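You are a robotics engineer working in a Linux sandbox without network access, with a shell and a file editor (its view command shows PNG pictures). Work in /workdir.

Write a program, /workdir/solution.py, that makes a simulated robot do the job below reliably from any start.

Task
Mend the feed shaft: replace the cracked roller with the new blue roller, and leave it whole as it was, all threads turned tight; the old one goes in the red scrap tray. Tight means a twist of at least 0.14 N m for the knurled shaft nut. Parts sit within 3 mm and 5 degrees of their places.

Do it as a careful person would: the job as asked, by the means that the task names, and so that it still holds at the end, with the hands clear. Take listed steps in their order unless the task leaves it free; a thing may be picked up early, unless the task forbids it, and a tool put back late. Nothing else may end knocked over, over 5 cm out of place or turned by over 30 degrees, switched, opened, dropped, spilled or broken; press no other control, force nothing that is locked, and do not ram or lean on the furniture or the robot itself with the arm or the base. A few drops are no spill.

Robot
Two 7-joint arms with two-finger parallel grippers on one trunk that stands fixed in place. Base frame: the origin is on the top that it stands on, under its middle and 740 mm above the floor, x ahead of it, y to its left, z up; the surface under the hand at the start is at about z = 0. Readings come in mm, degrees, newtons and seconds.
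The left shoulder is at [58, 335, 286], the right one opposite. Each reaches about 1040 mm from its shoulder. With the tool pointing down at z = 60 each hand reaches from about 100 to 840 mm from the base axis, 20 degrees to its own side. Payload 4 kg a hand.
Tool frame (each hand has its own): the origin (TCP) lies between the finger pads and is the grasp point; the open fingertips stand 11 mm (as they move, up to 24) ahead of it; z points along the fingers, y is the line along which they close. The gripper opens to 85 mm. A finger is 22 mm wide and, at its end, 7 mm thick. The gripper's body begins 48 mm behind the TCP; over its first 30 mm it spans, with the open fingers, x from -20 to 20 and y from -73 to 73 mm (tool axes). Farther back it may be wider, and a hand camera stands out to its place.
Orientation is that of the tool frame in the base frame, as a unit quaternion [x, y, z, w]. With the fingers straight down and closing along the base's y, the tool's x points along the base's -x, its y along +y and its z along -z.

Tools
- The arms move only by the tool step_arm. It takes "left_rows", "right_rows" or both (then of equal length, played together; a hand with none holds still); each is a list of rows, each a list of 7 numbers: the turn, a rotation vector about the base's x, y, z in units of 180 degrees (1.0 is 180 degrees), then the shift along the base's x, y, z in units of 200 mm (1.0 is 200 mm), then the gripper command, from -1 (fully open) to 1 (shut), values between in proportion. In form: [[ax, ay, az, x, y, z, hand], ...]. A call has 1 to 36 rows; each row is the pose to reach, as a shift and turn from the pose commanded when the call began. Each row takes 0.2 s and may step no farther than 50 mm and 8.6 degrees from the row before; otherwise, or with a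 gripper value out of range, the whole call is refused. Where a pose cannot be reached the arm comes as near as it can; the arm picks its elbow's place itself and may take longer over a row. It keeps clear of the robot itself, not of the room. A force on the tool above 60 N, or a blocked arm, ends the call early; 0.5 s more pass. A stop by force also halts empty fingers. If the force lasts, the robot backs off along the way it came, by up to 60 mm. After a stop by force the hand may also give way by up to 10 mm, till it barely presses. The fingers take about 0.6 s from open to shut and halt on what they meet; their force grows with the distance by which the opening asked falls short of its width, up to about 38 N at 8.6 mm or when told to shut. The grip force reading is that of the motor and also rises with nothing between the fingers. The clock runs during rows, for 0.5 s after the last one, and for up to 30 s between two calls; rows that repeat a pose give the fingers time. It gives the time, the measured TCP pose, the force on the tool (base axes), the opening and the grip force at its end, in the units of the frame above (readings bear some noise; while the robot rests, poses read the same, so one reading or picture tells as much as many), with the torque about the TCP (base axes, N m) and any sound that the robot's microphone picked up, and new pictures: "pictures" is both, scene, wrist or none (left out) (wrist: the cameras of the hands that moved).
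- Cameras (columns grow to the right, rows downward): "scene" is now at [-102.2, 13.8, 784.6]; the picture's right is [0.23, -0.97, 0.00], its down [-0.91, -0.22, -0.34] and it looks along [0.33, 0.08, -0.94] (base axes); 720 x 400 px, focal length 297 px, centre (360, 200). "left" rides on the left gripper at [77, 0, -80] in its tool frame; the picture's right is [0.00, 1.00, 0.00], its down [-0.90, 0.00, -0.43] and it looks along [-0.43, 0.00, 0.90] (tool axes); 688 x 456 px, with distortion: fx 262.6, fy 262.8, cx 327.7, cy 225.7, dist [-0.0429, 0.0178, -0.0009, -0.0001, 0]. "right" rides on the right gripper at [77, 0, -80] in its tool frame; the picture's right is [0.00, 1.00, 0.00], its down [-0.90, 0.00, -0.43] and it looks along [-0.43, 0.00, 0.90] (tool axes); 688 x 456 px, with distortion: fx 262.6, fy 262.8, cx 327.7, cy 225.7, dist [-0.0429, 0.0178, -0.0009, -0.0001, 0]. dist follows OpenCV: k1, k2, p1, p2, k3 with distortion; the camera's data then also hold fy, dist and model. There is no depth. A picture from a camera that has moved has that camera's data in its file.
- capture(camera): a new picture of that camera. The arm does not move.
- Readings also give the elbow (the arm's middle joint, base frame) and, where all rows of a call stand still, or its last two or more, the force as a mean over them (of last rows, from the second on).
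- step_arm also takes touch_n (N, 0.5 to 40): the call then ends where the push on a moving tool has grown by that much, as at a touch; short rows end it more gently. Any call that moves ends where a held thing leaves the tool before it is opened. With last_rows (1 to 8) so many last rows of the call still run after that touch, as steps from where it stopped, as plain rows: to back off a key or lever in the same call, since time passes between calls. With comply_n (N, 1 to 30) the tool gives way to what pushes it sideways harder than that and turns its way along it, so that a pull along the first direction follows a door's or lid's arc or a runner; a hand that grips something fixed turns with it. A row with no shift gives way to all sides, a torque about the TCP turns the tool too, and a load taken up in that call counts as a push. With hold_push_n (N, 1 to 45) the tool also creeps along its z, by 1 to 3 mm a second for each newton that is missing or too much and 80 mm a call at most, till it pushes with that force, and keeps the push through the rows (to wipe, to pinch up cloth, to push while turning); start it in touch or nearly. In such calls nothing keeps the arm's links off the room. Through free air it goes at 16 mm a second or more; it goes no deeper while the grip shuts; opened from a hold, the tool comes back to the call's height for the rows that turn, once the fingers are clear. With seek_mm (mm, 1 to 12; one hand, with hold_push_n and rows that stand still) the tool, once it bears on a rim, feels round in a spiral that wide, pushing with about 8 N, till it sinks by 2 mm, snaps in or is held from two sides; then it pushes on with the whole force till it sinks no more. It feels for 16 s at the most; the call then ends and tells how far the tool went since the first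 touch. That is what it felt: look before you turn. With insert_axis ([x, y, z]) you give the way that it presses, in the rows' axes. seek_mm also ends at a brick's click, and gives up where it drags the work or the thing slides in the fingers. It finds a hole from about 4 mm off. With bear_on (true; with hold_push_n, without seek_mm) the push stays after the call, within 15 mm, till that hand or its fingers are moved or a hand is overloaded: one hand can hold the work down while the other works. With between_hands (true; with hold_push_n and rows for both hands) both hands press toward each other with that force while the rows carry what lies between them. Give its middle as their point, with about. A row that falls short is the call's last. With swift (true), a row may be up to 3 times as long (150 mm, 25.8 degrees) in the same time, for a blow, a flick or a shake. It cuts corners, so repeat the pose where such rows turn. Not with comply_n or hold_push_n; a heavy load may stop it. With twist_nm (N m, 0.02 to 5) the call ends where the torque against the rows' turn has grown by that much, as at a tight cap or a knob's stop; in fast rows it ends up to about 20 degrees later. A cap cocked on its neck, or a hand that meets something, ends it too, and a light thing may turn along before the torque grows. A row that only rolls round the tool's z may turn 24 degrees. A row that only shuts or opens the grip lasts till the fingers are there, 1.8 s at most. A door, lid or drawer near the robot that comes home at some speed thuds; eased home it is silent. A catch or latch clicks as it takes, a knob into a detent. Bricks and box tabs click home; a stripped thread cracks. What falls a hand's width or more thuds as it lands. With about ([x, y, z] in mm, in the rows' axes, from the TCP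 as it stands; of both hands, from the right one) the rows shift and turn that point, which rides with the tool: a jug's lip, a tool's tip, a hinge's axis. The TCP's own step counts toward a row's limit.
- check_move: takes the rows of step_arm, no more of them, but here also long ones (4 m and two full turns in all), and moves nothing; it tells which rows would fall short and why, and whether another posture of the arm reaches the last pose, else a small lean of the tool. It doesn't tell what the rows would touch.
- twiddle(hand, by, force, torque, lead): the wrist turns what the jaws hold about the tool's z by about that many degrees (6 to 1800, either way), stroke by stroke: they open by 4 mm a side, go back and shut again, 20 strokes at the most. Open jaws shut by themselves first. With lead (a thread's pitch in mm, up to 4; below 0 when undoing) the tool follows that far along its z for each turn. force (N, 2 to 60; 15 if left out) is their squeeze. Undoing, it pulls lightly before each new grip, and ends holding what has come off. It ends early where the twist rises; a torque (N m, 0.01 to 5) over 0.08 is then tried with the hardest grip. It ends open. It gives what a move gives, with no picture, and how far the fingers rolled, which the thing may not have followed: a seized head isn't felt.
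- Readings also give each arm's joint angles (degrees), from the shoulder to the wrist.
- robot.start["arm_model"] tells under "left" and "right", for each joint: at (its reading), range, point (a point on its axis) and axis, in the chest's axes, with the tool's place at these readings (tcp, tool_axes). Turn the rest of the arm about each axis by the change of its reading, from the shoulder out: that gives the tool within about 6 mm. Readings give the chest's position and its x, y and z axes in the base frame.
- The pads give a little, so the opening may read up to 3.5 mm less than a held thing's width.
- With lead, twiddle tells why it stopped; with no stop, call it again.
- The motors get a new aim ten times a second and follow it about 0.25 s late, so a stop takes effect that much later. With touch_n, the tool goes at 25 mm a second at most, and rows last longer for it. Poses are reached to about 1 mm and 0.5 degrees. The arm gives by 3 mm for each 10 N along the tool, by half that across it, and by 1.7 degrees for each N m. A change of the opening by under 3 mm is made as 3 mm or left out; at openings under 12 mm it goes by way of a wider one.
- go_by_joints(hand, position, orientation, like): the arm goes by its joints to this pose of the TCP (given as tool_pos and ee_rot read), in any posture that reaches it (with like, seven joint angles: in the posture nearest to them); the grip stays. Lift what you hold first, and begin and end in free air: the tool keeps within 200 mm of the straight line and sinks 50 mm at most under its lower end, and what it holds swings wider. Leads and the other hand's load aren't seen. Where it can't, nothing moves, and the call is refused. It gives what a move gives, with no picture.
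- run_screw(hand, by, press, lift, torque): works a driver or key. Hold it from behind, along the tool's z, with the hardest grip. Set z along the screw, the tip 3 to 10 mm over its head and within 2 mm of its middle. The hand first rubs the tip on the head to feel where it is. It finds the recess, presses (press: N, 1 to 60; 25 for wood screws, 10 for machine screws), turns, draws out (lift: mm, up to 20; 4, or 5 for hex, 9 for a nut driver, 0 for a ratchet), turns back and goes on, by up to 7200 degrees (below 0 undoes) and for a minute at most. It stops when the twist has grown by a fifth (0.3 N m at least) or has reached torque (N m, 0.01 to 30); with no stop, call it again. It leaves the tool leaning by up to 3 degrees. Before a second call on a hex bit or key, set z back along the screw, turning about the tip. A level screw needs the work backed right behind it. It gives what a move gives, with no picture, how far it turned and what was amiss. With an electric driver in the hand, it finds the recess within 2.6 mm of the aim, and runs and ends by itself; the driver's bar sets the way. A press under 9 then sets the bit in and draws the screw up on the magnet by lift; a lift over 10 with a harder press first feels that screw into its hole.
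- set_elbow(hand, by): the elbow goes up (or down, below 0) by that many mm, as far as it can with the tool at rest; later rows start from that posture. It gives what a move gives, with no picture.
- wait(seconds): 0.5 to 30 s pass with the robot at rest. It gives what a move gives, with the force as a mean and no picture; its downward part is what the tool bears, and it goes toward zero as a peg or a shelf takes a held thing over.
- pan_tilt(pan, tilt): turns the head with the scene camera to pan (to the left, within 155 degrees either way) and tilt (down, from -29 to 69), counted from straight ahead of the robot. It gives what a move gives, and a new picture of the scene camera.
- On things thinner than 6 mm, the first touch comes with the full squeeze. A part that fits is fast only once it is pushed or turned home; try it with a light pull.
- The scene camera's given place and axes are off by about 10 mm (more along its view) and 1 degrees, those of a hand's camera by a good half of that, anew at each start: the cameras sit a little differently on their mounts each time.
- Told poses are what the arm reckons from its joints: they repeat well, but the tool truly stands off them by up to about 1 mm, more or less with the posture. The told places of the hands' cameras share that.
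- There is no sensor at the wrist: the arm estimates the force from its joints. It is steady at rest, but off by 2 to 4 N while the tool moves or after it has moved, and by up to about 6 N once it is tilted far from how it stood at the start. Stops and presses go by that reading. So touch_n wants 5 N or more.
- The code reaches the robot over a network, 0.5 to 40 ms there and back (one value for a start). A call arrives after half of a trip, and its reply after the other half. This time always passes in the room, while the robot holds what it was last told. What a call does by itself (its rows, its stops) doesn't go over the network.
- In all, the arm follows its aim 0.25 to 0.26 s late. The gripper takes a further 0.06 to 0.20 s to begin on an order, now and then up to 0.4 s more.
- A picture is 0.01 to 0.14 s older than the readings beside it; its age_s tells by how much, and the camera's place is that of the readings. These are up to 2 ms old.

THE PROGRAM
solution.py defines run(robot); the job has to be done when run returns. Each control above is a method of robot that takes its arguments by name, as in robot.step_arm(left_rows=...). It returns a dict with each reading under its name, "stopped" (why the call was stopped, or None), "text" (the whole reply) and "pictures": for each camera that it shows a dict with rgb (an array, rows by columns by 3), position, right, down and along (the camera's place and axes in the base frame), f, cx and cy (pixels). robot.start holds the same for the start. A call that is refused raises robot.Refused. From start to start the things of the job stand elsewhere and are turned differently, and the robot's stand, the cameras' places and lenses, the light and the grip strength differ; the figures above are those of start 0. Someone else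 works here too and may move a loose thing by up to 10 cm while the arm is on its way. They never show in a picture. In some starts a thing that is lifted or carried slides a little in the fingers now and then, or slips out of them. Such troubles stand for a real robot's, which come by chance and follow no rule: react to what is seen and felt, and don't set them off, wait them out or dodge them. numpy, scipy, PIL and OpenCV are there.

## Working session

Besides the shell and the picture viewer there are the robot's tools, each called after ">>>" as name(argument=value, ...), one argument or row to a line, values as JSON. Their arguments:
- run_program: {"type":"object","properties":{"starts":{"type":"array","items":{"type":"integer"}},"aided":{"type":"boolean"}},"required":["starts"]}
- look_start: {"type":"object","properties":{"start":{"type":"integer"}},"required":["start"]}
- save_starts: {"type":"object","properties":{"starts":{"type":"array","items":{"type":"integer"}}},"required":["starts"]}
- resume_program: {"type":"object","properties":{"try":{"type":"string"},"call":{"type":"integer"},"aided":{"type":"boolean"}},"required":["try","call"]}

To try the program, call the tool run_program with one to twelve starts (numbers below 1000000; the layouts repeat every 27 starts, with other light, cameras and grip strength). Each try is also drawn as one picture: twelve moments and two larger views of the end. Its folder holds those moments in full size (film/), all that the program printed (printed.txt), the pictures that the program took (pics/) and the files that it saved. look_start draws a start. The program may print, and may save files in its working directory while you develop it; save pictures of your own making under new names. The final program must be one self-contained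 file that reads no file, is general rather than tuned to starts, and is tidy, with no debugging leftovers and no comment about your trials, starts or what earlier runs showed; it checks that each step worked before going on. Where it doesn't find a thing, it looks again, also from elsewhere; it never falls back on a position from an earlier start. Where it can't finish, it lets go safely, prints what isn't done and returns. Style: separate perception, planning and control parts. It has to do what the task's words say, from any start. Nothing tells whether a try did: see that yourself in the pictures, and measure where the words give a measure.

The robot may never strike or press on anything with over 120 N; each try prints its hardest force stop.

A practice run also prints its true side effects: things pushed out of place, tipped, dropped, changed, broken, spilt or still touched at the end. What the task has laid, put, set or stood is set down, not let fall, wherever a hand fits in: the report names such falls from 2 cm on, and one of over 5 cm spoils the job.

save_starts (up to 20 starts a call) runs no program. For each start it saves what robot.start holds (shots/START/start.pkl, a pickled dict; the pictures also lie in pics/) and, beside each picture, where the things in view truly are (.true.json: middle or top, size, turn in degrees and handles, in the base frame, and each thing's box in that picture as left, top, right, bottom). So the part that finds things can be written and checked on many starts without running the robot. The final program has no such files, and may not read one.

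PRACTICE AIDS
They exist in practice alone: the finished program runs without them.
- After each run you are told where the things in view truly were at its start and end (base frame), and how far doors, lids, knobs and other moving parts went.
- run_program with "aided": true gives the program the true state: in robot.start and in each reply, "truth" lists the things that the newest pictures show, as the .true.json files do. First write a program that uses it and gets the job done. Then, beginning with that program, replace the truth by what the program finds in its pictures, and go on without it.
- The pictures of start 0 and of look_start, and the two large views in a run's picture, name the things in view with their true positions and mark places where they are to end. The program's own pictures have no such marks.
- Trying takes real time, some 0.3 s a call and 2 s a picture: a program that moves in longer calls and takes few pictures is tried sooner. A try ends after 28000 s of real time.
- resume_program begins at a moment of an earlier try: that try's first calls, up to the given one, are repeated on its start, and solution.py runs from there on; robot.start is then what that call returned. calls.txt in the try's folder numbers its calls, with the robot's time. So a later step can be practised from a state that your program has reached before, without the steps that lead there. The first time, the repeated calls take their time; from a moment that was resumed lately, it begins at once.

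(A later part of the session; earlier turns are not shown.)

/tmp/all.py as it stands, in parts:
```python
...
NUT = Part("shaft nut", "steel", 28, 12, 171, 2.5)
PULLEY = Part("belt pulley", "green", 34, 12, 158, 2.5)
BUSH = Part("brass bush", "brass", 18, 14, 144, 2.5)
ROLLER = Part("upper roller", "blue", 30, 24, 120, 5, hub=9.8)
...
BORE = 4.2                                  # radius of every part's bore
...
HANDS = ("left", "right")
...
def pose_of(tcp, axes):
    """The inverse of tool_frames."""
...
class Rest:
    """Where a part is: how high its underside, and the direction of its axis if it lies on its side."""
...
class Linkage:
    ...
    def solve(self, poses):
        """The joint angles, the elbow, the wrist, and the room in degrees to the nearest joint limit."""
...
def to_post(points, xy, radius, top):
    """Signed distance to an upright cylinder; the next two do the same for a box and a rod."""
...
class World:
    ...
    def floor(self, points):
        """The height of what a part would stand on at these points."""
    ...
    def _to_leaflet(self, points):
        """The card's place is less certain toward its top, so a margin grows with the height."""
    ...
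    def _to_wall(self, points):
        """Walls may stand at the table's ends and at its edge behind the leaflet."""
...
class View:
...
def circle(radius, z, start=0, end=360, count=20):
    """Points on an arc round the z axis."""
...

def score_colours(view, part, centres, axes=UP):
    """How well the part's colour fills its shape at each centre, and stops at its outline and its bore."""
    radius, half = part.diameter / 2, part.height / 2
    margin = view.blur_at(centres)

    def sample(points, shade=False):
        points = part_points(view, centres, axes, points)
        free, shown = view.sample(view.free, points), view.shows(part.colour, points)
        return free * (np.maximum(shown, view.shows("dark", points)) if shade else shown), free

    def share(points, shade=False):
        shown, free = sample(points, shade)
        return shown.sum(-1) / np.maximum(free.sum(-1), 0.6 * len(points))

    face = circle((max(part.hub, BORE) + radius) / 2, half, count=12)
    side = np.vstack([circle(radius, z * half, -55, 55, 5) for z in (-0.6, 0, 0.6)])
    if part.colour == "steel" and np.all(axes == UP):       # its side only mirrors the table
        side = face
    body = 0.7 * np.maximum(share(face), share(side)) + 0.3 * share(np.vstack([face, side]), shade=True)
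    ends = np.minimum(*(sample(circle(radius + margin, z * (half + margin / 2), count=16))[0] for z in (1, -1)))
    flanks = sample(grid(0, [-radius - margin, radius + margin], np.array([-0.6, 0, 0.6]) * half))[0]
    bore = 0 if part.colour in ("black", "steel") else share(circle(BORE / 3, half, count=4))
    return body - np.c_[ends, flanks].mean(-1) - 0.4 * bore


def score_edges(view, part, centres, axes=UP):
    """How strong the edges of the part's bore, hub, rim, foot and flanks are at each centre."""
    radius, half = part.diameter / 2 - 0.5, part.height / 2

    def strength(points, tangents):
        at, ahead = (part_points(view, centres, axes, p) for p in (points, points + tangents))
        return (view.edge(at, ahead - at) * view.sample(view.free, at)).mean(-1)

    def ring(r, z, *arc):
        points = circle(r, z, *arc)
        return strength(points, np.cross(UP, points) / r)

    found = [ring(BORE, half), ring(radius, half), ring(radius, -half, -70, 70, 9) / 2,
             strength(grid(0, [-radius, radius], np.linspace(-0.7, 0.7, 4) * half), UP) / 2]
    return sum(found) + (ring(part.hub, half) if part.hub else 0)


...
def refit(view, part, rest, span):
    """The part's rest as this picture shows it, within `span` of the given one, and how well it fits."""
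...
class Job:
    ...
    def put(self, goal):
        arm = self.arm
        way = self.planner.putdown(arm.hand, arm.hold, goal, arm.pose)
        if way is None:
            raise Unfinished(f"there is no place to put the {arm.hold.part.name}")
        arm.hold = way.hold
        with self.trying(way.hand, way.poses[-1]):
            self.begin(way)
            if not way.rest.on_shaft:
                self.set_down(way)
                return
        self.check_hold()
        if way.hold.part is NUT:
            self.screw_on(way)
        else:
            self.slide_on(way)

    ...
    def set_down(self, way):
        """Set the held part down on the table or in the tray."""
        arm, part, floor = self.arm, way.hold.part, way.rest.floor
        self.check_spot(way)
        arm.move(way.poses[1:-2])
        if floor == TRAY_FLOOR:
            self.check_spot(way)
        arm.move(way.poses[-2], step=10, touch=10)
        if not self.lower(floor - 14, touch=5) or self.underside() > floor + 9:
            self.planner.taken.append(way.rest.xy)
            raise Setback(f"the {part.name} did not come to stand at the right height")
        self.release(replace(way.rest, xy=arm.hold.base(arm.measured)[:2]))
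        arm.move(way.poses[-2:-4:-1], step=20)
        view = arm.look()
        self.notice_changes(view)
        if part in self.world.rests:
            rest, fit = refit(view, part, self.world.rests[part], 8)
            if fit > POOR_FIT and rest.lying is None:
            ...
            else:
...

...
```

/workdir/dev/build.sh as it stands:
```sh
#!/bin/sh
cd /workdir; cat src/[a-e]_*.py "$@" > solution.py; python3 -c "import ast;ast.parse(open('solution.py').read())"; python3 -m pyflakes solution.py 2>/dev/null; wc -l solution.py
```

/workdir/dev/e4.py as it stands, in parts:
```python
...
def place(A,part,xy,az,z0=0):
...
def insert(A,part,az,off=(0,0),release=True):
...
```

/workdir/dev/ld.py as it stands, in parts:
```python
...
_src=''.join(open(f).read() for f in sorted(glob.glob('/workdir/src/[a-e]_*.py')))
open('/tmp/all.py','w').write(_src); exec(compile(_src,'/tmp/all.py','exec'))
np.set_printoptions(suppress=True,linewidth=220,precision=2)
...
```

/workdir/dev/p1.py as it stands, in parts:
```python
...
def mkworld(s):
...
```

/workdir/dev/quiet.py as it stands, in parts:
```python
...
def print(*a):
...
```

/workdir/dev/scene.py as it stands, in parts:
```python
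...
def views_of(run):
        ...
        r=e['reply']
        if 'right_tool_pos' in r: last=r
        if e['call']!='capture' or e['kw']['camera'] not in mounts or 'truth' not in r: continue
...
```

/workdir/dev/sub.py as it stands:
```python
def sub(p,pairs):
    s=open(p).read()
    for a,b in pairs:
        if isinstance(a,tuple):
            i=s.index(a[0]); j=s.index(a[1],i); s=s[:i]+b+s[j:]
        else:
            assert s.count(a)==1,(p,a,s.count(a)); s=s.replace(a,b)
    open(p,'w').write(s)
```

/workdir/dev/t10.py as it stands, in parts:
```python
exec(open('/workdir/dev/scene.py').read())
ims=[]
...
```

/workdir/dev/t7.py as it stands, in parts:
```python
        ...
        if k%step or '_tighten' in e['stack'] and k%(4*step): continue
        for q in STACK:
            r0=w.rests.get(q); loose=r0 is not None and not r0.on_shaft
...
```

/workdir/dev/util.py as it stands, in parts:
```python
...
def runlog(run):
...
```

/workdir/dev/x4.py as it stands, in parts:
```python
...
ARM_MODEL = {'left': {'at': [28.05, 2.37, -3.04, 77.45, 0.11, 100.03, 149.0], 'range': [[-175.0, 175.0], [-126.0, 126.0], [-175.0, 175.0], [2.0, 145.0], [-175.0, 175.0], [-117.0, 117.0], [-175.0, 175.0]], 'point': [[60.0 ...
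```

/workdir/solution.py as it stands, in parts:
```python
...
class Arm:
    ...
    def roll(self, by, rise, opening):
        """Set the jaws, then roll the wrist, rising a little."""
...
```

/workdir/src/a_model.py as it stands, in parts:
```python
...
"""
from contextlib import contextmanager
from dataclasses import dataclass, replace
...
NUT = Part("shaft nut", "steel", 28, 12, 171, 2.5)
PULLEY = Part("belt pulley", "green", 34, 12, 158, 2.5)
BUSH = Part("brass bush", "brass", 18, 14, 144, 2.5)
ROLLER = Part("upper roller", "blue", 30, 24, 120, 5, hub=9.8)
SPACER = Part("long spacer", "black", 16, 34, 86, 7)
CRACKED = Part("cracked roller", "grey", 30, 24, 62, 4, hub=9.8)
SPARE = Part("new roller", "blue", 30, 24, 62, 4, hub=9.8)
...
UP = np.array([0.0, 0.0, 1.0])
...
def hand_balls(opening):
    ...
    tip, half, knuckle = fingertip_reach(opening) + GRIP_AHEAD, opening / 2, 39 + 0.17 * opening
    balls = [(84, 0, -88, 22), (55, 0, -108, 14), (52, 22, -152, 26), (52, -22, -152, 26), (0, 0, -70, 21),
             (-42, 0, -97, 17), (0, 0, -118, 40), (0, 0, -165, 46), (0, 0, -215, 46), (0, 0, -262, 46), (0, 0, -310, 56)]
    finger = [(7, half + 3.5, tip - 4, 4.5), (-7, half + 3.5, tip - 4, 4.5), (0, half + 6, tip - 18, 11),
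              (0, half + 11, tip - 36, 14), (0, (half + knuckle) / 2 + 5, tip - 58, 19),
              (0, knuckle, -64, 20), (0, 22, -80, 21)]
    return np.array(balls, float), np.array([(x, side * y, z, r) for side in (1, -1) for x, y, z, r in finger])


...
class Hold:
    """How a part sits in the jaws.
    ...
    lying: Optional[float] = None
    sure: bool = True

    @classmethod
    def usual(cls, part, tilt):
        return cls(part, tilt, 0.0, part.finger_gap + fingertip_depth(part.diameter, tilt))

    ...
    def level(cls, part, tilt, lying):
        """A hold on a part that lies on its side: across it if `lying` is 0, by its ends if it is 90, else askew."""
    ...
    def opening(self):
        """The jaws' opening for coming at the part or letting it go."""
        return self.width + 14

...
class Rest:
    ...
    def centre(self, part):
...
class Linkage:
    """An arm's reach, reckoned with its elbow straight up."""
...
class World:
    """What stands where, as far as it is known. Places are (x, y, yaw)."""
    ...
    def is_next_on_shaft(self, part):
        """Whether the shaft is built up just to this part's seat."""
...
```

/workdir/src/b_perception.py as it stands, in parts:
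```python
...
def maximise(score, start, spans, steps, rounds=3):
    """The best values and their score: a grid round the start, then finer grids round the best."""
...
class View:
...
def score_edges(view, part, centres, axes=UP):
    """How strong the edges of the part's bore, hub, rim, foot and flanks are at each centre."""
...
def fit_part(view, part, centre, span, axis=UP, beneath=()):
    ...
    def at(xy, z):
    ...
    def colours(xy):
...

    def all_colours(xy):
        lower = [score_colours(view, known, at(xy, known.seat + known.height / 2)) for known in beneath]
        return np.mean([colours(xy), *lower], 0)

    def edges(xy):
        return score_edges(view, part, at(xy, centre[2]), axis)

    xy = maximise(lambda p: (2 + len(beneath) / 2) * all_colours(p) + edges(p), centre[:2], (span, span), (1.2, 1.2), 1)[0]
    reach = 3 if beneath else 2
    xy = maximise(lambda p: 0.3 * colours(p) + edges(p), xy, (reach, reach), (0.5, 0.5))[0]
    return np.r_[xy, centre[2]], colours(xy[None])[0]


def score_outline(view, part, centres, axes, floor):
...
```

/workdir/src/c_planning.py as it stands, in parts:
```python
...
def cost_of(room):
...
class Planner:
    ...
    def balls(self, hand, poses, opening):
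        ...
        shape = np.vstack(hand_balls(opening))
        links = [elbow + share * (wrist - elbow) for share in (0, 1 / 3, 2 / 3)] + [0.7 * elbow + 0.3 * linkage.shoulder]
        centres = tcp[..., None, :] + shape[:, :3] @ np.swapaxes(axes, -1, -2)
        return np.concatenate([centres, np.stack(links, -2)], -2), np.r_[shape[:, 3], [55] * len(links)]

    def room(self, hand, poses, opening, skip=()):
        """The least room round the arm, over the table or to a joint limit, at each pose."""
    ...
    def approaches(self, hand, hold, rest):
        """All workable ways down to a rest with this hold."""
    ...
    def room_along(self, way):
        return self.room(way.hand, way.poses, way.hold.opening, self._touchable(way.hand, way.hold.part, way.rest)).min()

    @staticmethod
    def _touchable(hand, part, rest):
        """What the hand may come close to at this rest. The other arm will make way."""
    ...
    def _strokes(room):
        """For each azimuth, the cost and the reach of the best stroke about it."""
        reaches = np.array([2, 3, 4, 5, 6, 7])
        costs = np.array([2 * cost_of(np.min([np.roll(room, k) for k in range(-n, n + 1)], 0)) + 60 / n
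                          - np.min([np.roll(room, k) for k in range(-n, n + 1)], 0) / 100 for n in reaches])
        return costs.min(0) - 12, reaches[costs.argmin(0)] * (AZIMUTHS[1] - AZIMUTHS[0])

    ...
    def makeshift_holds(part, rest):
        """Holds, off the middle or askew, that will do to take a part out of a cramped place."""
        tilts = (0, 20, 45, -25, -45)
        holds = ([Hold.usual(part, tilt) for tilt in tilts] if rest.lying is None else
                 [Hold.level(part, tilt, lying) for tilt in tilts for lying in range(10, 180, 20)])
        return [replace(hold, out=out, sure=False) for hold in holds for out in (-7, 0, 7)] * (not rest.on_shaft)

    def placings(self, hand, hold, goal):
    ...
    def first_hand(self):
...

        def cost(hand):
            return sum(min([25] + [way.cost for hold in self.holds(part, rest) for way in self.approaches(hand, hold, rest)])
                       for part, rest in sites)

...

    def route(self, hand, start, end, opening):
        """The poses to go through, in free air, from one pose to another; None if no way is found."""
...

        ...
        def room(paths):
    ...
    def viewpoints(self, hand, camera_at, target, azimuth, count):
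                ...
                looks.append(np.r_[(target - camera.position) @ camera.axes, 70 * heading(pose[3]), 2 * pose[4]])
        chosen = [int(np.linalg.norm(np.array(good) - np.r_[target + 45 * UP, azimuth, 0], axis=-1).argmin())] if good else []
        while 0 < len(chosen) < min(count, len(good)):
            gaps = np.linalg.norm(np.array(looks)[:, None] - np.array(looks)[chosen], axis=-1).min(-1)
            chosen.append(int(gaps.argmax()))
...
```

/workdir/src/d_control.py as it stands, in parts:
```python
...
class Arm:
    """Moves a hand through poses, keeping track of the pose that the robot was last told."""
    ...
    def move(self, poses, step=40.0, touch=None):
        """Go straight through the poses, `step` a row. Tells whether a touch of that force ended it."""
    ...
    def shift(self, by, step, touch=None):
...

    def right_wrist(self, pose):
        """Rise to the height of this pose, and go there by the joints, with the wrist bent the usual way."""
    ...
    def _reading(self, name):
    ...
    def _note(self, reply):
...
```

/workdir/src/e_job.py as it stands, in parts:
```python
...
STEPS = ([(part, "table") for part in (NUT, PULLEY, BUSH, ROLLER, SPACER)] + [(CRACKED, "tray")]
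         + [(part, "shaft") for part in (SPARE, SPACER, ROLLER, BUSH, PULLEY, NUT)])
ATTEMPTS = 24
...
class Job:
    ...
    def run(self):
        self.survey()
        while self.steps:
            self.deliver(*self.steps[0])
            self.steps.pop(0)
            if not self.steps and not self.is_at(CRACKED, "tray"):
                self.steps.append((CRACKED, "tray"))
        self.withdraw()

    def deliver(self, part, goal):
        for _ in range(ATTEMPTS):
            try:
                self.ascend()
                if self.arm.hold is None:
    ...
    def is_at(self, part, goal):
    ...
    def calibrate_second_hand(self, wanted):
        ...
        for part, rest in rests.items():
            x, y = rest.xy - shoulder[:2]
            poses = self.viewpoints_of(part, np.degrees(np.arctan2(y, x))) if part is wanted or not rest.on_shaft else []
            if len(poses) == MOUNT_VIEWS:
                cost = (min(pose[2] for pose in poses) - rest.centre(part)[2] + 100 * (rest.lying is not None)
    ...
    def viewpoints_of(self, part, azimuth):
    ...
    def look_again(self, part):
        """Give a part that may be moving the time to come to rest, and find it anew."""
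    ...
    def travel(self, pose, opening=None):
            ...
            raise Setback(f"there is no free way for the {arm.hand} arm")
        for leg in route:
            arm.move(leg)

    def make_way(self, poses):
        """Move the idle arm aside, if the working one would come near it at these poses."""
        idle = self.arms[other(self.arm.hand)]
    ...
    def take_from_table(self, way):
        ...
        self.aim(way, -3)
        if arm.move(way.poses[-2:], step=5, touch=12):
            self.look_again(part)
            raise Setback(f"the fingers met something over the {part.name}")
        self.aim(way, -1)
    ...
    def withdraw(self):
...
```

```bash
cd /workdir; cat > dev/t11.py <<'EOF'
exec(open('/workdir/dev/scene.py').read())
import collections,inspect
src=open('/tmp/all.py').read()
a=src.index('def score_colours'); b=src.index('def score_edges'); body=src[a:b]
variants={'old':body,'hub':body.replace('0 if part.colour in ("black", "steel") else share(circle(BORE / 3, half, count=4))','share(circle(BORE / 3, half, count=4)) if part.hub else 0')}
assert variants['old']!=variants['hub']
fns={}
for k,s in variants.items(): exec(s); fns[k]=score_colours
res=collections.defaultdict(list); rng=np.random.default_rng(0)
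for run in sys.argv[1:]:
    for n,e,v,w in views_of(run):
        if not({'aim','set_down'}&set(e['stack'])) or 'check_spot' in e['stack']: continue
        tcp=np.array(v.rep[v.hand+'_tool_pos'])
        T=[t for t in v.truth if t['name'] in ('brass bush','belt pulley') and t['centre'][2]<20 and np.linalg.norm(t['centre'][:2]-tcp[:2])<45]
        for t in T:
            q=NAMES[t['name']]; c=np.array(t['centre']); ly=None if t['tilt']<30 or t['tilt']>150 else t['yaw']+90
            g=Rest(c[:2]+rng.uniform(-4,4,2),float(w.floor(c[None])[0]),ly)
            for k in fns:
                score_colours=fns[k]; r,f=refit(v,q,g,14); d=np.linalg.norm(r.xy-c[:2]); res[q.name,ly is not None,k].append((d,f))
                if d>3: print(run,n,q.name,k,ly,round(d,1),round(f,2))
for k,x in sorted(res.items()):
    x=np.array(x); print(k,len(x),'err',np.percentile(x[:,0],[50,90,100]),'fit',np.percentile(x[:,1],[0,10,50]))
EOF
(python3 dev/t11.py runs/018_* runs/023_* > /tmp/o1.txt 2>&1 &  python3 dev/t11.py runs/019_* runs/020_* > /tmp/o2.txt 2>&1; wait); cat /tmp/o1.txt /tmp/o2.txt
```

```text
('belt pulley', False, 'hub') 56 err [0.69 1.08 2.14] fit [0.87 0.95 0.99]
('belt pulley', False, 'old') 56 err [0.69 1.11 2.14] fit [0.53 0.56 0.6 ]
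('brass bush', False, 'hub') 52 err [0.68 1.4  1.86] fit [0.98 0.99 1.  ]
('brass bush', False, 'old') 52 err [0.68 1.41 1.78] fit [0.58 0.59 0.6 ]
('brass bush', True, 'hub') 8 err [0.77 1.05 1.39] fit [0.88 0.89 0.92]
('brass bush', True, 'old') 8 err [1.05 1.68 1.69] fit [0.51 0.52 0.58]
runs/020_start221 356 brass bush old 39.0 5.3 0.6
runs/020_start221 356 brass bush hub 39.0 5.3 1.0
runs/020_start221 365 brass bush old 39.0 3.4 0.41
runs/020_start221 365 brass bush hub 39.0 11.7 0.98
runs/020_start221 389 brass bush old 1.0 4.3 0.54
runs/020_start221 389 brass bush hub 1.0 4.3 0.94
runs/020_start221 432 brass bush old 90.0 6.1 0.67
runs/020_start221 432 brass bush hub 90.0 5.9 1.0
runs/020_start221 435 brass bush old 90.0 7.8 0.54
runs/020_start221 435 brass bush hub 90.0 7.8 0.94
runs/020_start221 455 brass bush old 121.0 4.6 0.6
runs/020_start221 455 brass bush hub 121.0 4.6 1.0
runs/020_start221 459 brass bush old 121.0 7.0 0.54
runs/020_start221 459 brass bush hub 121.0 7.0 0.94
runs/020_start221 478 brass bush old 113.0 15.3 0.59
runs/020_start221 478 brass bush hub 113.0 15.3 0.99
runs/020_start221 503 brass bush old 149.0 3.0 0.6
('belt pulley', False, 'hub') 25 err [0.82 1.34 2.52] fit [0.94 0.96 1.  ]
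('belt pulley', False, 'old') 25 err [0.82 1.34 2.52] fit [0.54 0.56 0.6 ]
('brass bush', False, 'hub') 24 err [0.81 1.11 1.53] fit [0.87 1.   1.  ]
('brass bush', False, 'old') 24 err [0.8  1.15 1.59] fit [0.53 0.6  0.63]
('brass bush', True, 'hub') 25 err [ 1.32  7.45 15.31] fit [0.85 0.88 0.98]
('brass bush', True, 'old') 25 err [ 2.31  6.62 15.31] fit [0.41 0.47 0.54]
```

```bash
cd /workdir; sed 's/for q in STACK:/for q in (BUSH,PULLEY):/' dev/t7.py > /tmp/t7b.py; (python3 /tmp/t7b.py 3 runs/018_* runs/023_* > /tmp/o1.txt 2>&1 & sleep 8; python3 - <<'EOF'
import sys; sys.path.insert(0,'dev')
from sub import sub
sub('src/b_perception.py',[('0 if part.colour in ("black", "steel") else share(circle(BORE / 3, half, count=4))','share(circle(BORE / 3, half, count=4)) if part.hub else 0')])
EOF
python3 /tmp/t7b.py 3 runs/018_* runs/023_* > /tmp/o2.txt 2>&1; wait); cat /tmp/o1.txt /tmp/o2.txt
```

```text
brass bush ok 48 p5 [0.57 0.74 0.95] med [0.6  1.   1.38] 
brass bush miss 1 90:134@326
brass bush wrong 1 50:133@355[0.75, 1.0, 1.27]
brass bush false 9 41:309@0[0.58, 1.0, 1.31] 50:214@0[0.65, 1.0, 1.18]L 50:246@0[0.99, 1.0, 1.15]L 50:182@0[0.77, 0.96, 0.76] 50:191@0[0.87, 0.96, 1.14]L 50:234@0[0.91, 0.96, 0.59]L 50:262@0[0.76, 0.96, 1.14]L
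belt pulley ok 83 p5 [0.5  0.75 0.93] med [0.59 0.96 1.21] 
belt pulley miss 1 56:131@327
belt pulley false 8 45:216@0[0.6, 1.0, 1.33] 50:246@0[0.6, 1.0, 1.52] 50:182@0[0.6, 1.0, 1.46] 50:156@0[0.58, 1.0, 1.39] 50:301@0[0.56, 0.99, 1.47] 50:262@0[0.58, 0.98, 1.23] 50:292@0[0.57, 0.79, 1.46]
max time 0.5279264450073242
brass bush ok 50 p5 [0.96 0.78 1.03] med [1.   1.   1.38] 
brass bush false 10 41:309@0[0.98, 1.0, 1.31] 50:182@0[0.98, 1.0, 1.0]L 50:214@0[1.0, 1.0, 1.18]L 50:246@0[1.0, 1.0, 1.15]L 50:262@0[0.96, 1.0, 1.21]L 50:191@0[0.96, 0.96, 1.29]L 50:234@0[1.0, 0.96, 0.92]L
belt pulley ok 84 p5 [0.87 0.75 0.94] med [0.97 0.96 1.21] 
belt pulley false 20 45:216@0[1.0, 1.0, 1.33] 50:246@0[1.0, 1.0, 1.52] 50:182@0[1.0, 1.0, 1.46] 50:156@0[0.98, 1.0, 1.39] 50:301@0[0.96, 0.99, 1.47] 50:262@0[0.84, 0.97, 1.23] 09:289@0[0.95, 0.91, 0.59]L
max time 0.5191905498504639
```

View /workdir/pics/m.png

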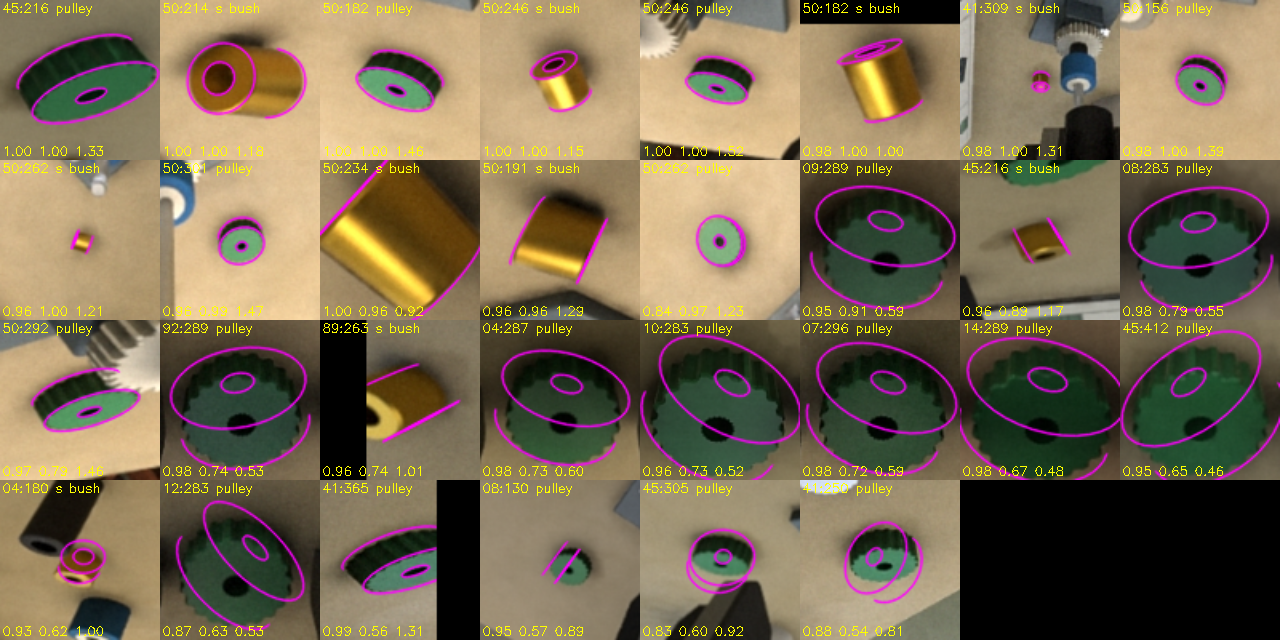

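```bash
cd /workdir; cat > dev/e7.py <<'EOF'
exec(open('/workdir/dev/p1.py').read().split("if __name__")[0])
for run in sys.argv[1:]:
    s=int(run.split('start')[1]); st,w,_=mkworld(s%27); L=util.runlog(run); best=(1e9,); low=(0,0); wall=(1e9,)
    for n,e in L.items():
        r=e['reply']
        if 'left_elbow' not in r: continue
        for h in HANDS:
            el=np.array(r[h+'_elbow']); t=np.array(r[h+'_tool_pos']); R=Rotation.from_quat(r[h+'_ee_rot']).as_matrix(); lk=w.linkages[h]; wr=t-lk.tool*R[:,2]
            P=np.vstack([np.linspace(el,wr,10),np.linspace(lk.shoulder,el,10)[3:]])
            d=min(w._to_leaflet(P).min(),to_post(P,w.shaft,17,183).min())-50
            if d<best[0]: best=(round(d),n,h)
            d=w._to_wall(P).min()-50
            if d<wall[0]: wall=(round(d),n,h)
            dz=lk.solve(pose_of(t,R))[1][2]-el[2]
            if dz>low[0]: low=(round(dz),round(el[2]),n,h)
    print(run,'things',best,'wall',wall,'elbow low by',low)
EOF
python3 dev/e7.py runs/018_* runs/019_* runs/020_* runs/023_*
```

```text
runs/018_start189 things (89, 210, 'right') wall (39, 375, 'left') elbow low by (58, 604, 60, 'right')
runs/018_start190 things (75, 216, 'right') wall (28, 256, 'left') elbow low by (59, 443, 97, 'right')
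runs/018_start192 things (85, 157, 'right') wall (27, 8, 'left') elbow low by (55, 600, 36, 'right')
runs/018_start200 things (61, 220, 'left') wall (85, 216, 'left') elbow low by (91, 616, 61, 'left')
runs/018_start201 things (99, 214, 'left') wall (46, 181, 'right') elbow low by (112, 594, 51, 'left')
runs/018_start204 things (81, 178, 'right') wall (59, 193, 'right') elbow low by (57, 560, 336, 'right')
runs/018_start207 things (52, 203, 'left') wall (92, 248, 'left') elbow low by (77, 476, 86, 'left')
runs/018_start208 things (73, 176, 'left') wall (35, 56, 'right') elbow low by (89, 572, 372, 'left')
runs/018_start209 things (85, 324, 'left') wall (55, 129, 'right') elbow low by (56, 640, 61, 'left')
runs/018_start210 things (37, 177, 'right') wall (36, 170, 'right') elbow low by (108, 508, 204, 'right')
runs/018_start212 things (72, 156, 'right') wall (67, 9, 'left') elbow low by (103, 477, 133, 'right')
runs/018_start214 things (78, 167, 'right') wall (41, 19, 'left') elbow low by (113, 529, 325, 'right')
runs/019_start217 things (69, 223, 'right') wall (-17, 120, 'right') elbow low by (116, 512, 115, 'right')
runs/019_start218 things (80, 231, 'right') wall (35, 153, 'left') elbow low by (146, 517, 416, 'right')
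runs/019_start221 things (112, 115, 'left') wall (-14, 185, 'left') elbow low by (212, 492, 185, 'left')
runs/019_start223 things (55, 294, 'right') wall (7, 102, 'right') elbow low by (74, 563, 181, 'right')
runs/019_start227 things (88, 269, 'left') wall (27, 260, 'right') elbow low by (121, 501, 242, 'left')
runs/019_start229 things (74, 181, 'right') wall (78, 379, 'left') elbow low by (68, 612, 129, 'left')
runs/019_start236 things (104, 100, 'left') wall (34, 197, 'right') elbow low by (92, 568, 178, 'left')
runs/019_start240 things (118, 116, 'right') wall (64, 201, 'left') elbow low by (68, 599, 129, 'right')
runs/020_start219 things (111, 153, 'right') wall (28, 164, 'left') elbow low by (262, 445, 198, 'left')
runs/020_start221 things (18, 245, 'left') wall (39, 525, 'right') elbow low by (160, 545, 59, 'left')
runs/020_start222 things (10, 383, 'left') wall (26, 294, 'right') elbow low by (322, 381, 318, 'right')
runs/020_start224 things (-42, 271, 'right') wall (24, 183, 'right') elbow low by (134, 349, 271, 'right')
runs/020_start228 things (76, 264, 'left') wall (18, 490, 'right') elbow low by (149, 557, 483, 'left')
runs/020_start233 things (8, 388, 'left') wall (20, 387, 'left') elbow low by (72, 624, 237, 'left')
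runs/020_start238 things (48, 184, 'right') wall (-72, 270, 'right') elbow low by (105, 565, 436, 'right')
runs/020_start240 things (81, 193, 'right') wall (64, 221, 'left') elbow low by (60, 614, 46, 'right')
runs/023_start190 things (76, 215, 'right') wall (28, 378, 'left') elbow low by (84, 551, 356, 'right')
runs/023_start221 things (62, 191, 'right') wall (68, 127, 'left') elbow low by (57, 495, 136, 'right')
runs/023_start222 things (69, 182, 'right') wall (42, 180, 'left') elbow low by (188, 387, 136, 'right')
runs/023_start241 things (58, 558, 'right') wall (-181, 520, 'right') elbow low by (235, 266, 512, 'right')
runs/023_start245 things (78, 291, 'right') wall (32, 153, 'left') elbow low by (148, 515, 475, 'right')
runs/023_start250 things (27, 284, 'right') wall (31, 113, 'left') elbow low by (128, 513, 466, 'right')
runs/023_start256 things (43, 243, 'right') wall (11, 35, 'left') elbow low by (118, 369, 243, 'right')
runs/023_start262 things (83, 179, 'left') wall (26, 8, 'right') elbow low by (75, 511, 69, 'left')
```

```bash
cd /workdir; cat > /tmp/e.py <<'EOF'
import sys; sys.path.insert(0,'dev')
from sub import sub
sub('src/a_model.py',[
('from contextlib import contextmanager','from contextlib import contextmanager, suppress'),
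('''    sure: bool = True

''','''    sure: bool = True
    play: float = 14.0     # how much wider than the part the jaws open

'''),
('return self.width + 14','return self.width + self.play'),
])
sub('src/c_planning.py',[
('''        """Holds, off the middle or askew, that will do to take a part out of a cramped place."""
        tilts = (0, 20, 45, -25, -45)
        holds = ([Hold.usual(part, tilt) for tilt in tilts] if rest.lying is None else
                 [Hold.level(part, tilt, lying) for tilt in tilts for lying in range(10, 180, 20)])
        return [replace(hold, out=out, sure=False) for hold in holds for out in (-7, 0, 7)] * (not rest.on_shaft)
''','''        """Holds with little play, off the middle or askew, that will do to take a part out of a cramped place."""
        tilts = () if rest.on_shaft else (0, 20, 45, -25, -45)
        holds = ([Hold.usual(part, tilt) for tilt in tilts] if rest.lying is None else
                 [Hold.level(part, tilt, lying) for tilt in tilts for lying in range(0, 180, 15)])
        return [replace(hold, out=out, sure=False, play=8) for hold in holds for out in (0, -7, 7)]
''')])
sub('src/d_control.py',[
('''    def right_wrist(self''','''    def raise_elbow(self):
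        """Bring the elbow back up to where the planner reckons it to be, if it has sunk far."""
        sunk = self.world.linkages[self.hand].solve(self.pose)[1][2] - self._reading("elbow")[2]
        if sunk > 120:
            with suppress(self.robot.Refused):
                self._note(self.robot.set_elbow(hand=self.hand, by=float(sunk)))

    def right_wrist(self'''),
])
sub('src/e_job.py',[
('''         + [(part, "shaft") for part in (SPARE, SPACER, ROLLER, BUSH, PULLEY, NUT)])''',
 '''         + [(part, "shaft") for part in (SPARE, SPACER, ROLLER, BUSH, PULLEY, NUT)])'''),
(('        while self.steps:','        self.withdraw()'),'''        while self.steps:
            try:
                self.deliver(*self.steps[0])
            except Unfinished as reason:
                if not self.can_wait(self.steps[0][0]):
                    raise
                print(f"Left for the end: {reason}.")
            self.steps.pop(0)
            if not self.steps and not self.is_at(CRACKED, "tray"):
                self.steps.append((CRACKED, "tray"))
'''),
('''    def deliver(self''','''    def can_wait(self, part):
        """Whether the shaft can be built up again without first bringing this part to its goal."""
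        return part is CRACKED and self.arm.hold is None and self.world.is_next_on_shaft(SPARE)

    def deliver(self'''),
('''        for leg in route:
            arm.move(leg)

''','''        for leg in route:
            arm.move(leg)
            arm.raise_elbow()

'''),
('''touch=12):
            self.look_again(part)''','''touch=12):
            arm.move(way.poses[-3], step=20)
            self.look_again(part)'''),
])
EOF
python3 /tmp/e.py; cat > dev/x5.py <<'EOF'

def run(robot):
    np.set_printoptions(suppress=True,precision=1)
    st=dict(robot.start); st['pictures']={h:robot.capture(camera=h)['pictures'][h] for h in HANDS}
    if 'arm_model' not in st: st['arm_model']=ARM_MODEL
    class R:
        start=st; Refused=robot.Refused
        def __getattr__(s,n): return getattr(robot,n)
    w=World({h:Linkage(st,h) for h in HANDS}); arm=Arm(R(),'right',w); arm.opening=0
    p=lambda:print(arm.measured,arm._reading('joint angles'),arm._reading('elbow'),arm.width,arm._reply['t'],arm._reply['stopped'])
    p(); arm.raise_elbow(); p(); print(arm._reply['text'][:200],arm._reply['text'][-200:])
    arm.shift(-170*UP,30); p(); arm.shift(170*UP,30); p()
    for by in (300,50):
        try: arm._note(robot.set_elbow(hand='right',by=by)); p()
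        except robot.Refused as e: print('refused',e)
EOF
tail -1 dev/x4.py >> dev/x5.py; dev/build.sh dev/x5.py
```

```text
1997 solution.py
```

>>> resume_program(
  try="023_start241",
  call=509,
  aided=true,
)

```text
start 241: the program ran to its end; ended at 736 s after 7 calls; force stops 0; side effects: vr feed bush is still touched; picture: runs/024_start241/film.png
truly, at the start (base frame, mm): drive gear middle [173.0, 168.0, 41.0], turned -91.0 degrees; blue roller middle [101.0, 245.0, 12.0], turned -20.0 degrees; long spacer middle [173.0, 168.0, 103.0], turned -91.0 degrees; blue roller middle [173.0, 168.0, 132.0], turned -91.0 degrees; belt pulley middle [173.0, 168.0, 164.0], turned -91.0 degrees; knurled shaft nut middle [173.0, 168.0, 177.0], turned -91.0 degrees; cracked roller middle [173.0, 168.0, 74.0], turned -91.0 degrees; feed scrap top [207.0, -123.0, 4.0], turned -91.0 degrees; leaflet middle [354.0, 254.0, 133.0], turned -84.0 degrees
truly, at the end (base frame, mm): drive gear middle [173.0, 168.0, 41.0], turned -90.0 degrees; short spacer middle [173.0, 168.0, 54.0], turned -90.0 degrees; blue roller middle [173.0, 168.0, 74.0], turned -41.0 degrees; long spacer middle [173.0, 168.0, 103.0], turned -77.0 degrees; blue roller middle [173.0, 168.0, 132.0], turned -89.0 degrees; brass bush middle [327.0, -36.0, 214.0], turned 72.0 degrees; belt pulley middle [17.0, 180.0, 6.0], turned -92.0 degrees; knurled shaft nut middle [77.0, 134.0, 6.0], turned -11.0 degrees; cracked roller middle [205.0, -118.0, 16.0], turned -60.0 degrees; feed scrap top [207.0, -123.0, 4.0], turned -91.0 degrees; red scrap tray middle [207.0, -123.0, 15.0], turned -91.0 degrees; leaflet middle [354.0, 254.0, 133.0], turned -84.0 degrees
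[331.1 -41.1 228.2 140.2 -60.2] [-24.8  78.8 -92.2  91.9  20.1  75.8  79.7] [ 429.  -513.1  374.2] 16.3 726.8 None
[331.  -41.  228.8 140.  -60.2] [  0.9  41.9 -18.3  93.  -36.2  85.7 137.5] [ 339.  -331.   599.9] 16.3 730.2 None
t: 730.2
left_tool_pos: [-264.2, 655.2, 346.5]
left_ee_rot: [0.407, 0.914, -0.001, -0.002]
left_wrist_force: [0.4, -1.3, -2.6]
left_moment: [0.35, 0.13, 0.0]
left_grip_width: 43.5
left_finger_force: 0 1.9, -18.3, 93.0, -36.2, 85.7, 137.5]
right_elbow: [339.0, -331.0, 599.9]
chest position: [0.1, 0.1, 285.8]
chest axes: [[1.0, 0.0, 0.0], [0.0, 1.0, 0.0], [0.0, 0.0, 1.0]]
head pan, tilt: [-8.4, 68.7]
[331.2 -41.1  58.3 140.1 -60.2] [  2.8  60.5 -15.3  94.5 -34.8  70.5 150.5] [ 424.8 -317.9  494. ] 16.3 732.1 None
[331.7 -40.9 228.8 140.  -60.2] [  1.   41.9 -18.2  92.9 -36.3  85.9 137.5] [ 340.  -330.9  600. ] 16.3 734.0 None
[331.6 -40.8 228.6 140.  -60.2] [  8.4  40.5  -6.1  93.2 -41.2  90.1 142.7] [ 331.1 -295.1  606.1] 16.3 735.2 None
[331.6 -40.8 228.4 140.  -60.2] [  8.4  40.5  -6.2  93.2 -41.1  90.  142.7] [ 330.7 -295.9  605.9] 16.3 736.0 None
```

```bash
cd /workdir; (python3 dev/p3.py 6 19 2 > /tmp/o1.txt 2>&1 & python3 dev/p1.py 0 6 18 19 > /tmp/o2.txt 2>&1; wait); cat /tmp/o1.txt; grep -c NO /tmp/o2.txt; dev/build.sh; awk 'length>120' solution.py | wc -l; awk 'length>120 {print FILENAME": "FNR": "length}' src/*.py
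```

```text
6 new roller base [ 62. 262.] 36 (20, -7, 90, 13) 1.1s
6 new roller tray [ 115. -196.] 44 (45, -7, 150, 17) 1.2s
6 long spacer plate [80. 13.] 104 None 1.2s
6 shaft nut base [ 30. 277.] None (45, -7, None, 14) 0.6s
6 new roller plate [99. 19.] 177 None 1.1s
6 brass bush leaf [318. -36.] 155 (-25, 7, 165, 23) 1.2s
6 shaft nut plate [69. 91.] None (45, -7, None, 23) 0.5s
6 brass bush part [284. 109.] 159 (0, -7, 30, 10) 1.1s
6 long spacer tray [ 240. -164.] 135 (-25, 7, 135, 12) 1.2s
6 brass bush plate [76. 42.] 111 None 1.2s
6 belt pulley plate [101.  14.] None (45, -7, None, 22) 0.5s
6 upper roller plate [71. 42.] 69 None 1.2s
6 new roller mast [57. 22.] 34 None 1.1s
19 upper roller tray [ 229. -289.] 48 (0, 7, 105, 7) 1.1s
19 long spacer part [166. -90.] 102 (0, -7, 60, 12) 1.2s
19 brass bush plate [ 137. -198.] 11 (0, -7, 60, 10) 1.2s
19 brass bush tray [ 225. -303.] 94 None 1.1s
19 brass bush plate [111. -62.] 135 (-25, 7, 90, 18) 1.2s
19 new roller base [  19. -281.] 34 (45, -7, 75, 13) 1.1s
19 upper roller base [ 125. -323.] 121 (20, -7, 105, 12) 1.1s
19 long spacer tray [ 174. -356.] 6 (20, -7, 105, 17) 1.0s
19 upper roller plate [ 96. -65.] 9 None 1.0s
19 brass bush part [206. -88.] 103 (0, -7, 135, 8) 1.1s
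19 new roller mast [ 51. -38.] 165 None 1.2s
2 new roller tray [ 90. -12.] 29 (-25, 0, 45, 11) 1.0s
2 long spacer tray [259. -67.] 81 (-25, 7, 60, 12) 1.1s
2 upper roller leaf [384. 132.] 111 (-25, 7, 120, 8) 1.2s
2 brass bush tray [ 199. -129.] None (45, -7, None, 24) 0.5s
2 upper roller mast [-49. -32.] 35 None 1.1s
2 brass bush plate [227. 119.] 59 (20, -7, 60, 15) 1.1s
{'tray': [15, 7, 1], 'base': [1, 4, 0], 'mast': [1, 0, 3], 'plate': [8, 5, 5], 'leaf': [1, 2, 0], 'part': [16, 3, 0]}
0
1981 solution.py
8
src/a_model.py: 128: 121
src/b_perception.py: 334: 123
src/c_planning.py: 64: 121
src/c_planning.py: 96: 121
src/c_planning.py: 227: 125
src/c_planning.py: 252: 121
src/c_planning.py: 301: 126
src/e_job.py: 130: 121
```

```bash
cd /workdir; cat > /tmp/e.py <<'EOF'
import sys; sys.path.insert(0,'dev')
from sub import sub
sub('src/a_model.py',[
(('    balls = [(84, 0, -88, 22)','    finger = [(7'),'''    camera = [(84, 0, -88, 22), (55, 0, -108, 14), (52, 22, -152, 26), (52, -22, -152, 26)]
    wrist = [(0, 0, -70, 21), (-42, 0, -97, 17), (0, 0, -118, 40), (0, 0, -165, 46), (0, 0, -215, 46),
             (0, 0, -262, 46), (0, 0, -310, 56)]
'''),
('''    return np.array(balls, float), np.array([(x, side * y, z, r) for side in (1, -1) for x, y, z, r in finger])''',
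'''    fingers = [(x, side * y, z, r) for side in (1, -1) for x, y, z, r in finger]
    return np.array(camera + wrist, float), np.array(fingers)''')])
sub('src/b_perception.py',[
('''    def all_colours(xy):
        lower = [score_colours(view, known, at(xy, known.seat + known.height / 2)) for known in beneath]
        return np.mean([colours(xy), *lower], 0)

    def edges(xy):
        return score_edges(view, part, at(xy, centre[2]), axis)

    xy = maximise(lambda p: (2 + len(beneath) / 2) * all_colours(p) + edges(p), centre[:2], (span, span), (1.2, 1.2), 1)[0]
''','''    def edges(xy):
        return score_edges(view, part, at(xy, centre[2]), axis)

    def rough(xy):
        lower = [score_colours(view, known, at(xy, known.seat + known.height / 2)) for known in beneath]
        return (2 + len(beneath) / 2) * np.mean([colours(xy), *lower], 0) + edges(xy)

    xy = maximise(rough, centre[:2], (span, span), (1.2, 1.2), 1)[0]
''')])
sub('src/c_planning.py',[
('''        links = [elbow + share * (wrist - elbow) for share in (0, 1 / 3, 2 / 3)] + [0.7 * elbow + 0.3 * linkage.shoulder]
''','''        links = [*np.linspace(elbow, wrist, 3, endpoint=False), 0.7 * elbow + 0.3 * linkage.shoulder]
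'''),
('''        return self.room(way.hand, way.poses, way.hold.opening, self._touchable(way.hand, way.hold.part, way.rest)).min()
''','''        skip = self._touchable(way.hand, way.hold.part, way.rest)
        return self.room(way.hand, way.poses, way.hold.opening, skip).min()
'''),
(('        reaches = np.array([2, 3','        return costs.min(0) - 12'),'''        reaches = np.arange(2, 8)
        least = np.array([np.min([np.roll(room, k) for k in range(-n, n + 1)], 0) for n in reaches])
        costs = 2 * cost_of(least) + 60 / reaches[:, None] - least / 100
'''),
(('        def cost(hand):\n            return sum(min([25]','    def route'),'''        def cost(hand, part, rest):
            return min([25] + [way.cost for hold in self.holds(part, rest)
                               for way in self.approaches(hand, hold, rest)])

        return min(HANDS, key=lambda hand: sum(cost(hand, *site) for site in sites))

'''),
(('        chosen = [int(np.linalg.norm(np.array(good)','            gaps = np.linalg.norm(np.array(looks)'),'''        if not good:
            return []
        chosen = [int(np.linalg.norm(np.array(good) - np.r_[target + 45 * UP, azimuth, 0], axis=-1).argmin())]
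        while len(chosen) < min(count, len(good)):
''')])
sub('src/e_job.py',[
('''            x, y = rest.xy - shoulder[:2]
            poses = self.viewpoints_of(part, np.degrees(np.arctan2(y, x))) if part is wanted or not rest.on_shaft else []
''','''            if rest.on_shaft and part is not wanted:
                continue
            x, y = rest.xy - shoulder[:2]
            poses = self.viewpoints_of(part, np.degrees(np.arctan2(y, x)))
''')])
EOF
python3 /tmp/e.py; python3 dev/p1.py 0 6 18 19 > /tmp/o3.txt 2>&1; diff <(cut -d' ' -f3- /tmp/o2.txt) <(cut -d' ' -f3- /tmp/o3.txt) && echo same; dev/build.sh; awk 'length>120' solution.py | wc -l; python3 -m pyflakes --version; python3 -m pycodestyle --version
```

```text
same
1988 solution.py
1
python3.13: No module named pyflakes
python3.13: No module named pycodestyle
```

```bash
cd /workdir; awk 'length>120 {print FILENAME": "FNR": "$0}' src/*.py; cat > dev/lint.py <<'EOF'
import ast,re,builtins,collections
s=open('/workdir/solution.py').read(); t=ast.parse(s)
uses=collections.Counter([n.id for n in ast.walk(t) if isinstance(n,ast.Name) and isinstance(n.ctx,ast.Load)]+[n.attr for n in ast.walk(t) if isinstance(n,ast.Attribute) and isinstance(n.ctx,ast.Load)])
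defs=[n.name for n in ast.walk(t) if isinstance(n,(ast.FunctionDef,ast.ClassDef))]+[n.id for n in ast.walk(t) if isinstance(n,ast.Name) and isinstance(n.ctx,ast.Store)]+[n.attr for n in ast.walk(t) if isinstance(n,ast.Attribute) and isinstance(n.ctx,ast.Store)]+[(a.asname or a.name) for n in ast.walk(t) if isinstance(n,(ast.Import,ast.ImportFrom)) for a in n.names]
print('unused:',sorted({d for d in defs if not uses[d]}))
args=[a.arg for n in ast.walk(t) if isinstance(n,ast.arguments) for a in n.args+n.kwonlyargs+[x for x in (n.vararg,n.kwarg) if x]]+[n.name for n in ast.walk(t) if isinstance(n,ast.ExceptHandler) and n.name]
print('undefined:',sorted({n.id for n in ast.walk(t) if isinstance(n,ast.Name)}-set(defs)-set(args)-set(dir(builtins))))
for f in ast.walk(t):
    if isinstance(f,ast.FunctionDef):
        L={n.id for n in ast.walk(f) if isinstance(n,ast.Name) and isinstance(n.ctx,ast.Load)}
        S={n.id for n in ast.walk(f) if isinstance(n,ast.Name) and isinstance(n.ctx,ast.Store)}|{a.arg for a in f.args.args}
        if S-L-{'_','self','cls'}: print(f.name,'unused local',S-L-{'_','self','cls'})
EOF
python3 dev/lint.py
```

```text
src/c_planning.py: 253:         vias = np.array([(*place, azimuth, tilt) for place in np.vstack([places, start[:3] + 90 * UP, end[:3] + 90 * UP])
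unused: ['_', '__init__']
undefined: []
```

```bash
cd /workdir; cat > /tmp/e.py <<'EOF'
import sys; sys.path.insert(0,'dev')
from sub import sub
sub('src/c_planning.py',[
('''        vias = np.array([(*place, azimuth, tilt) for place in np.vstack([places, start[:3] + 90 * UP, end[:3] + 90 * UP])
''','''        places = np.vstack([places, start[:3] + 90 * UP, end[:3] + 90 * UP])
        vias = np.array([(*place, azimuth, tilt) for place in places
''')])
EOF
python3 /tmp/e.py; dev/build.sh; python3 dev/lint.py; rm -rf /tmp/src_025; cp -r src /tmp/src_025
```

```text
1989 solution.py
unused: ['_', '__init__']
undefined: []
```

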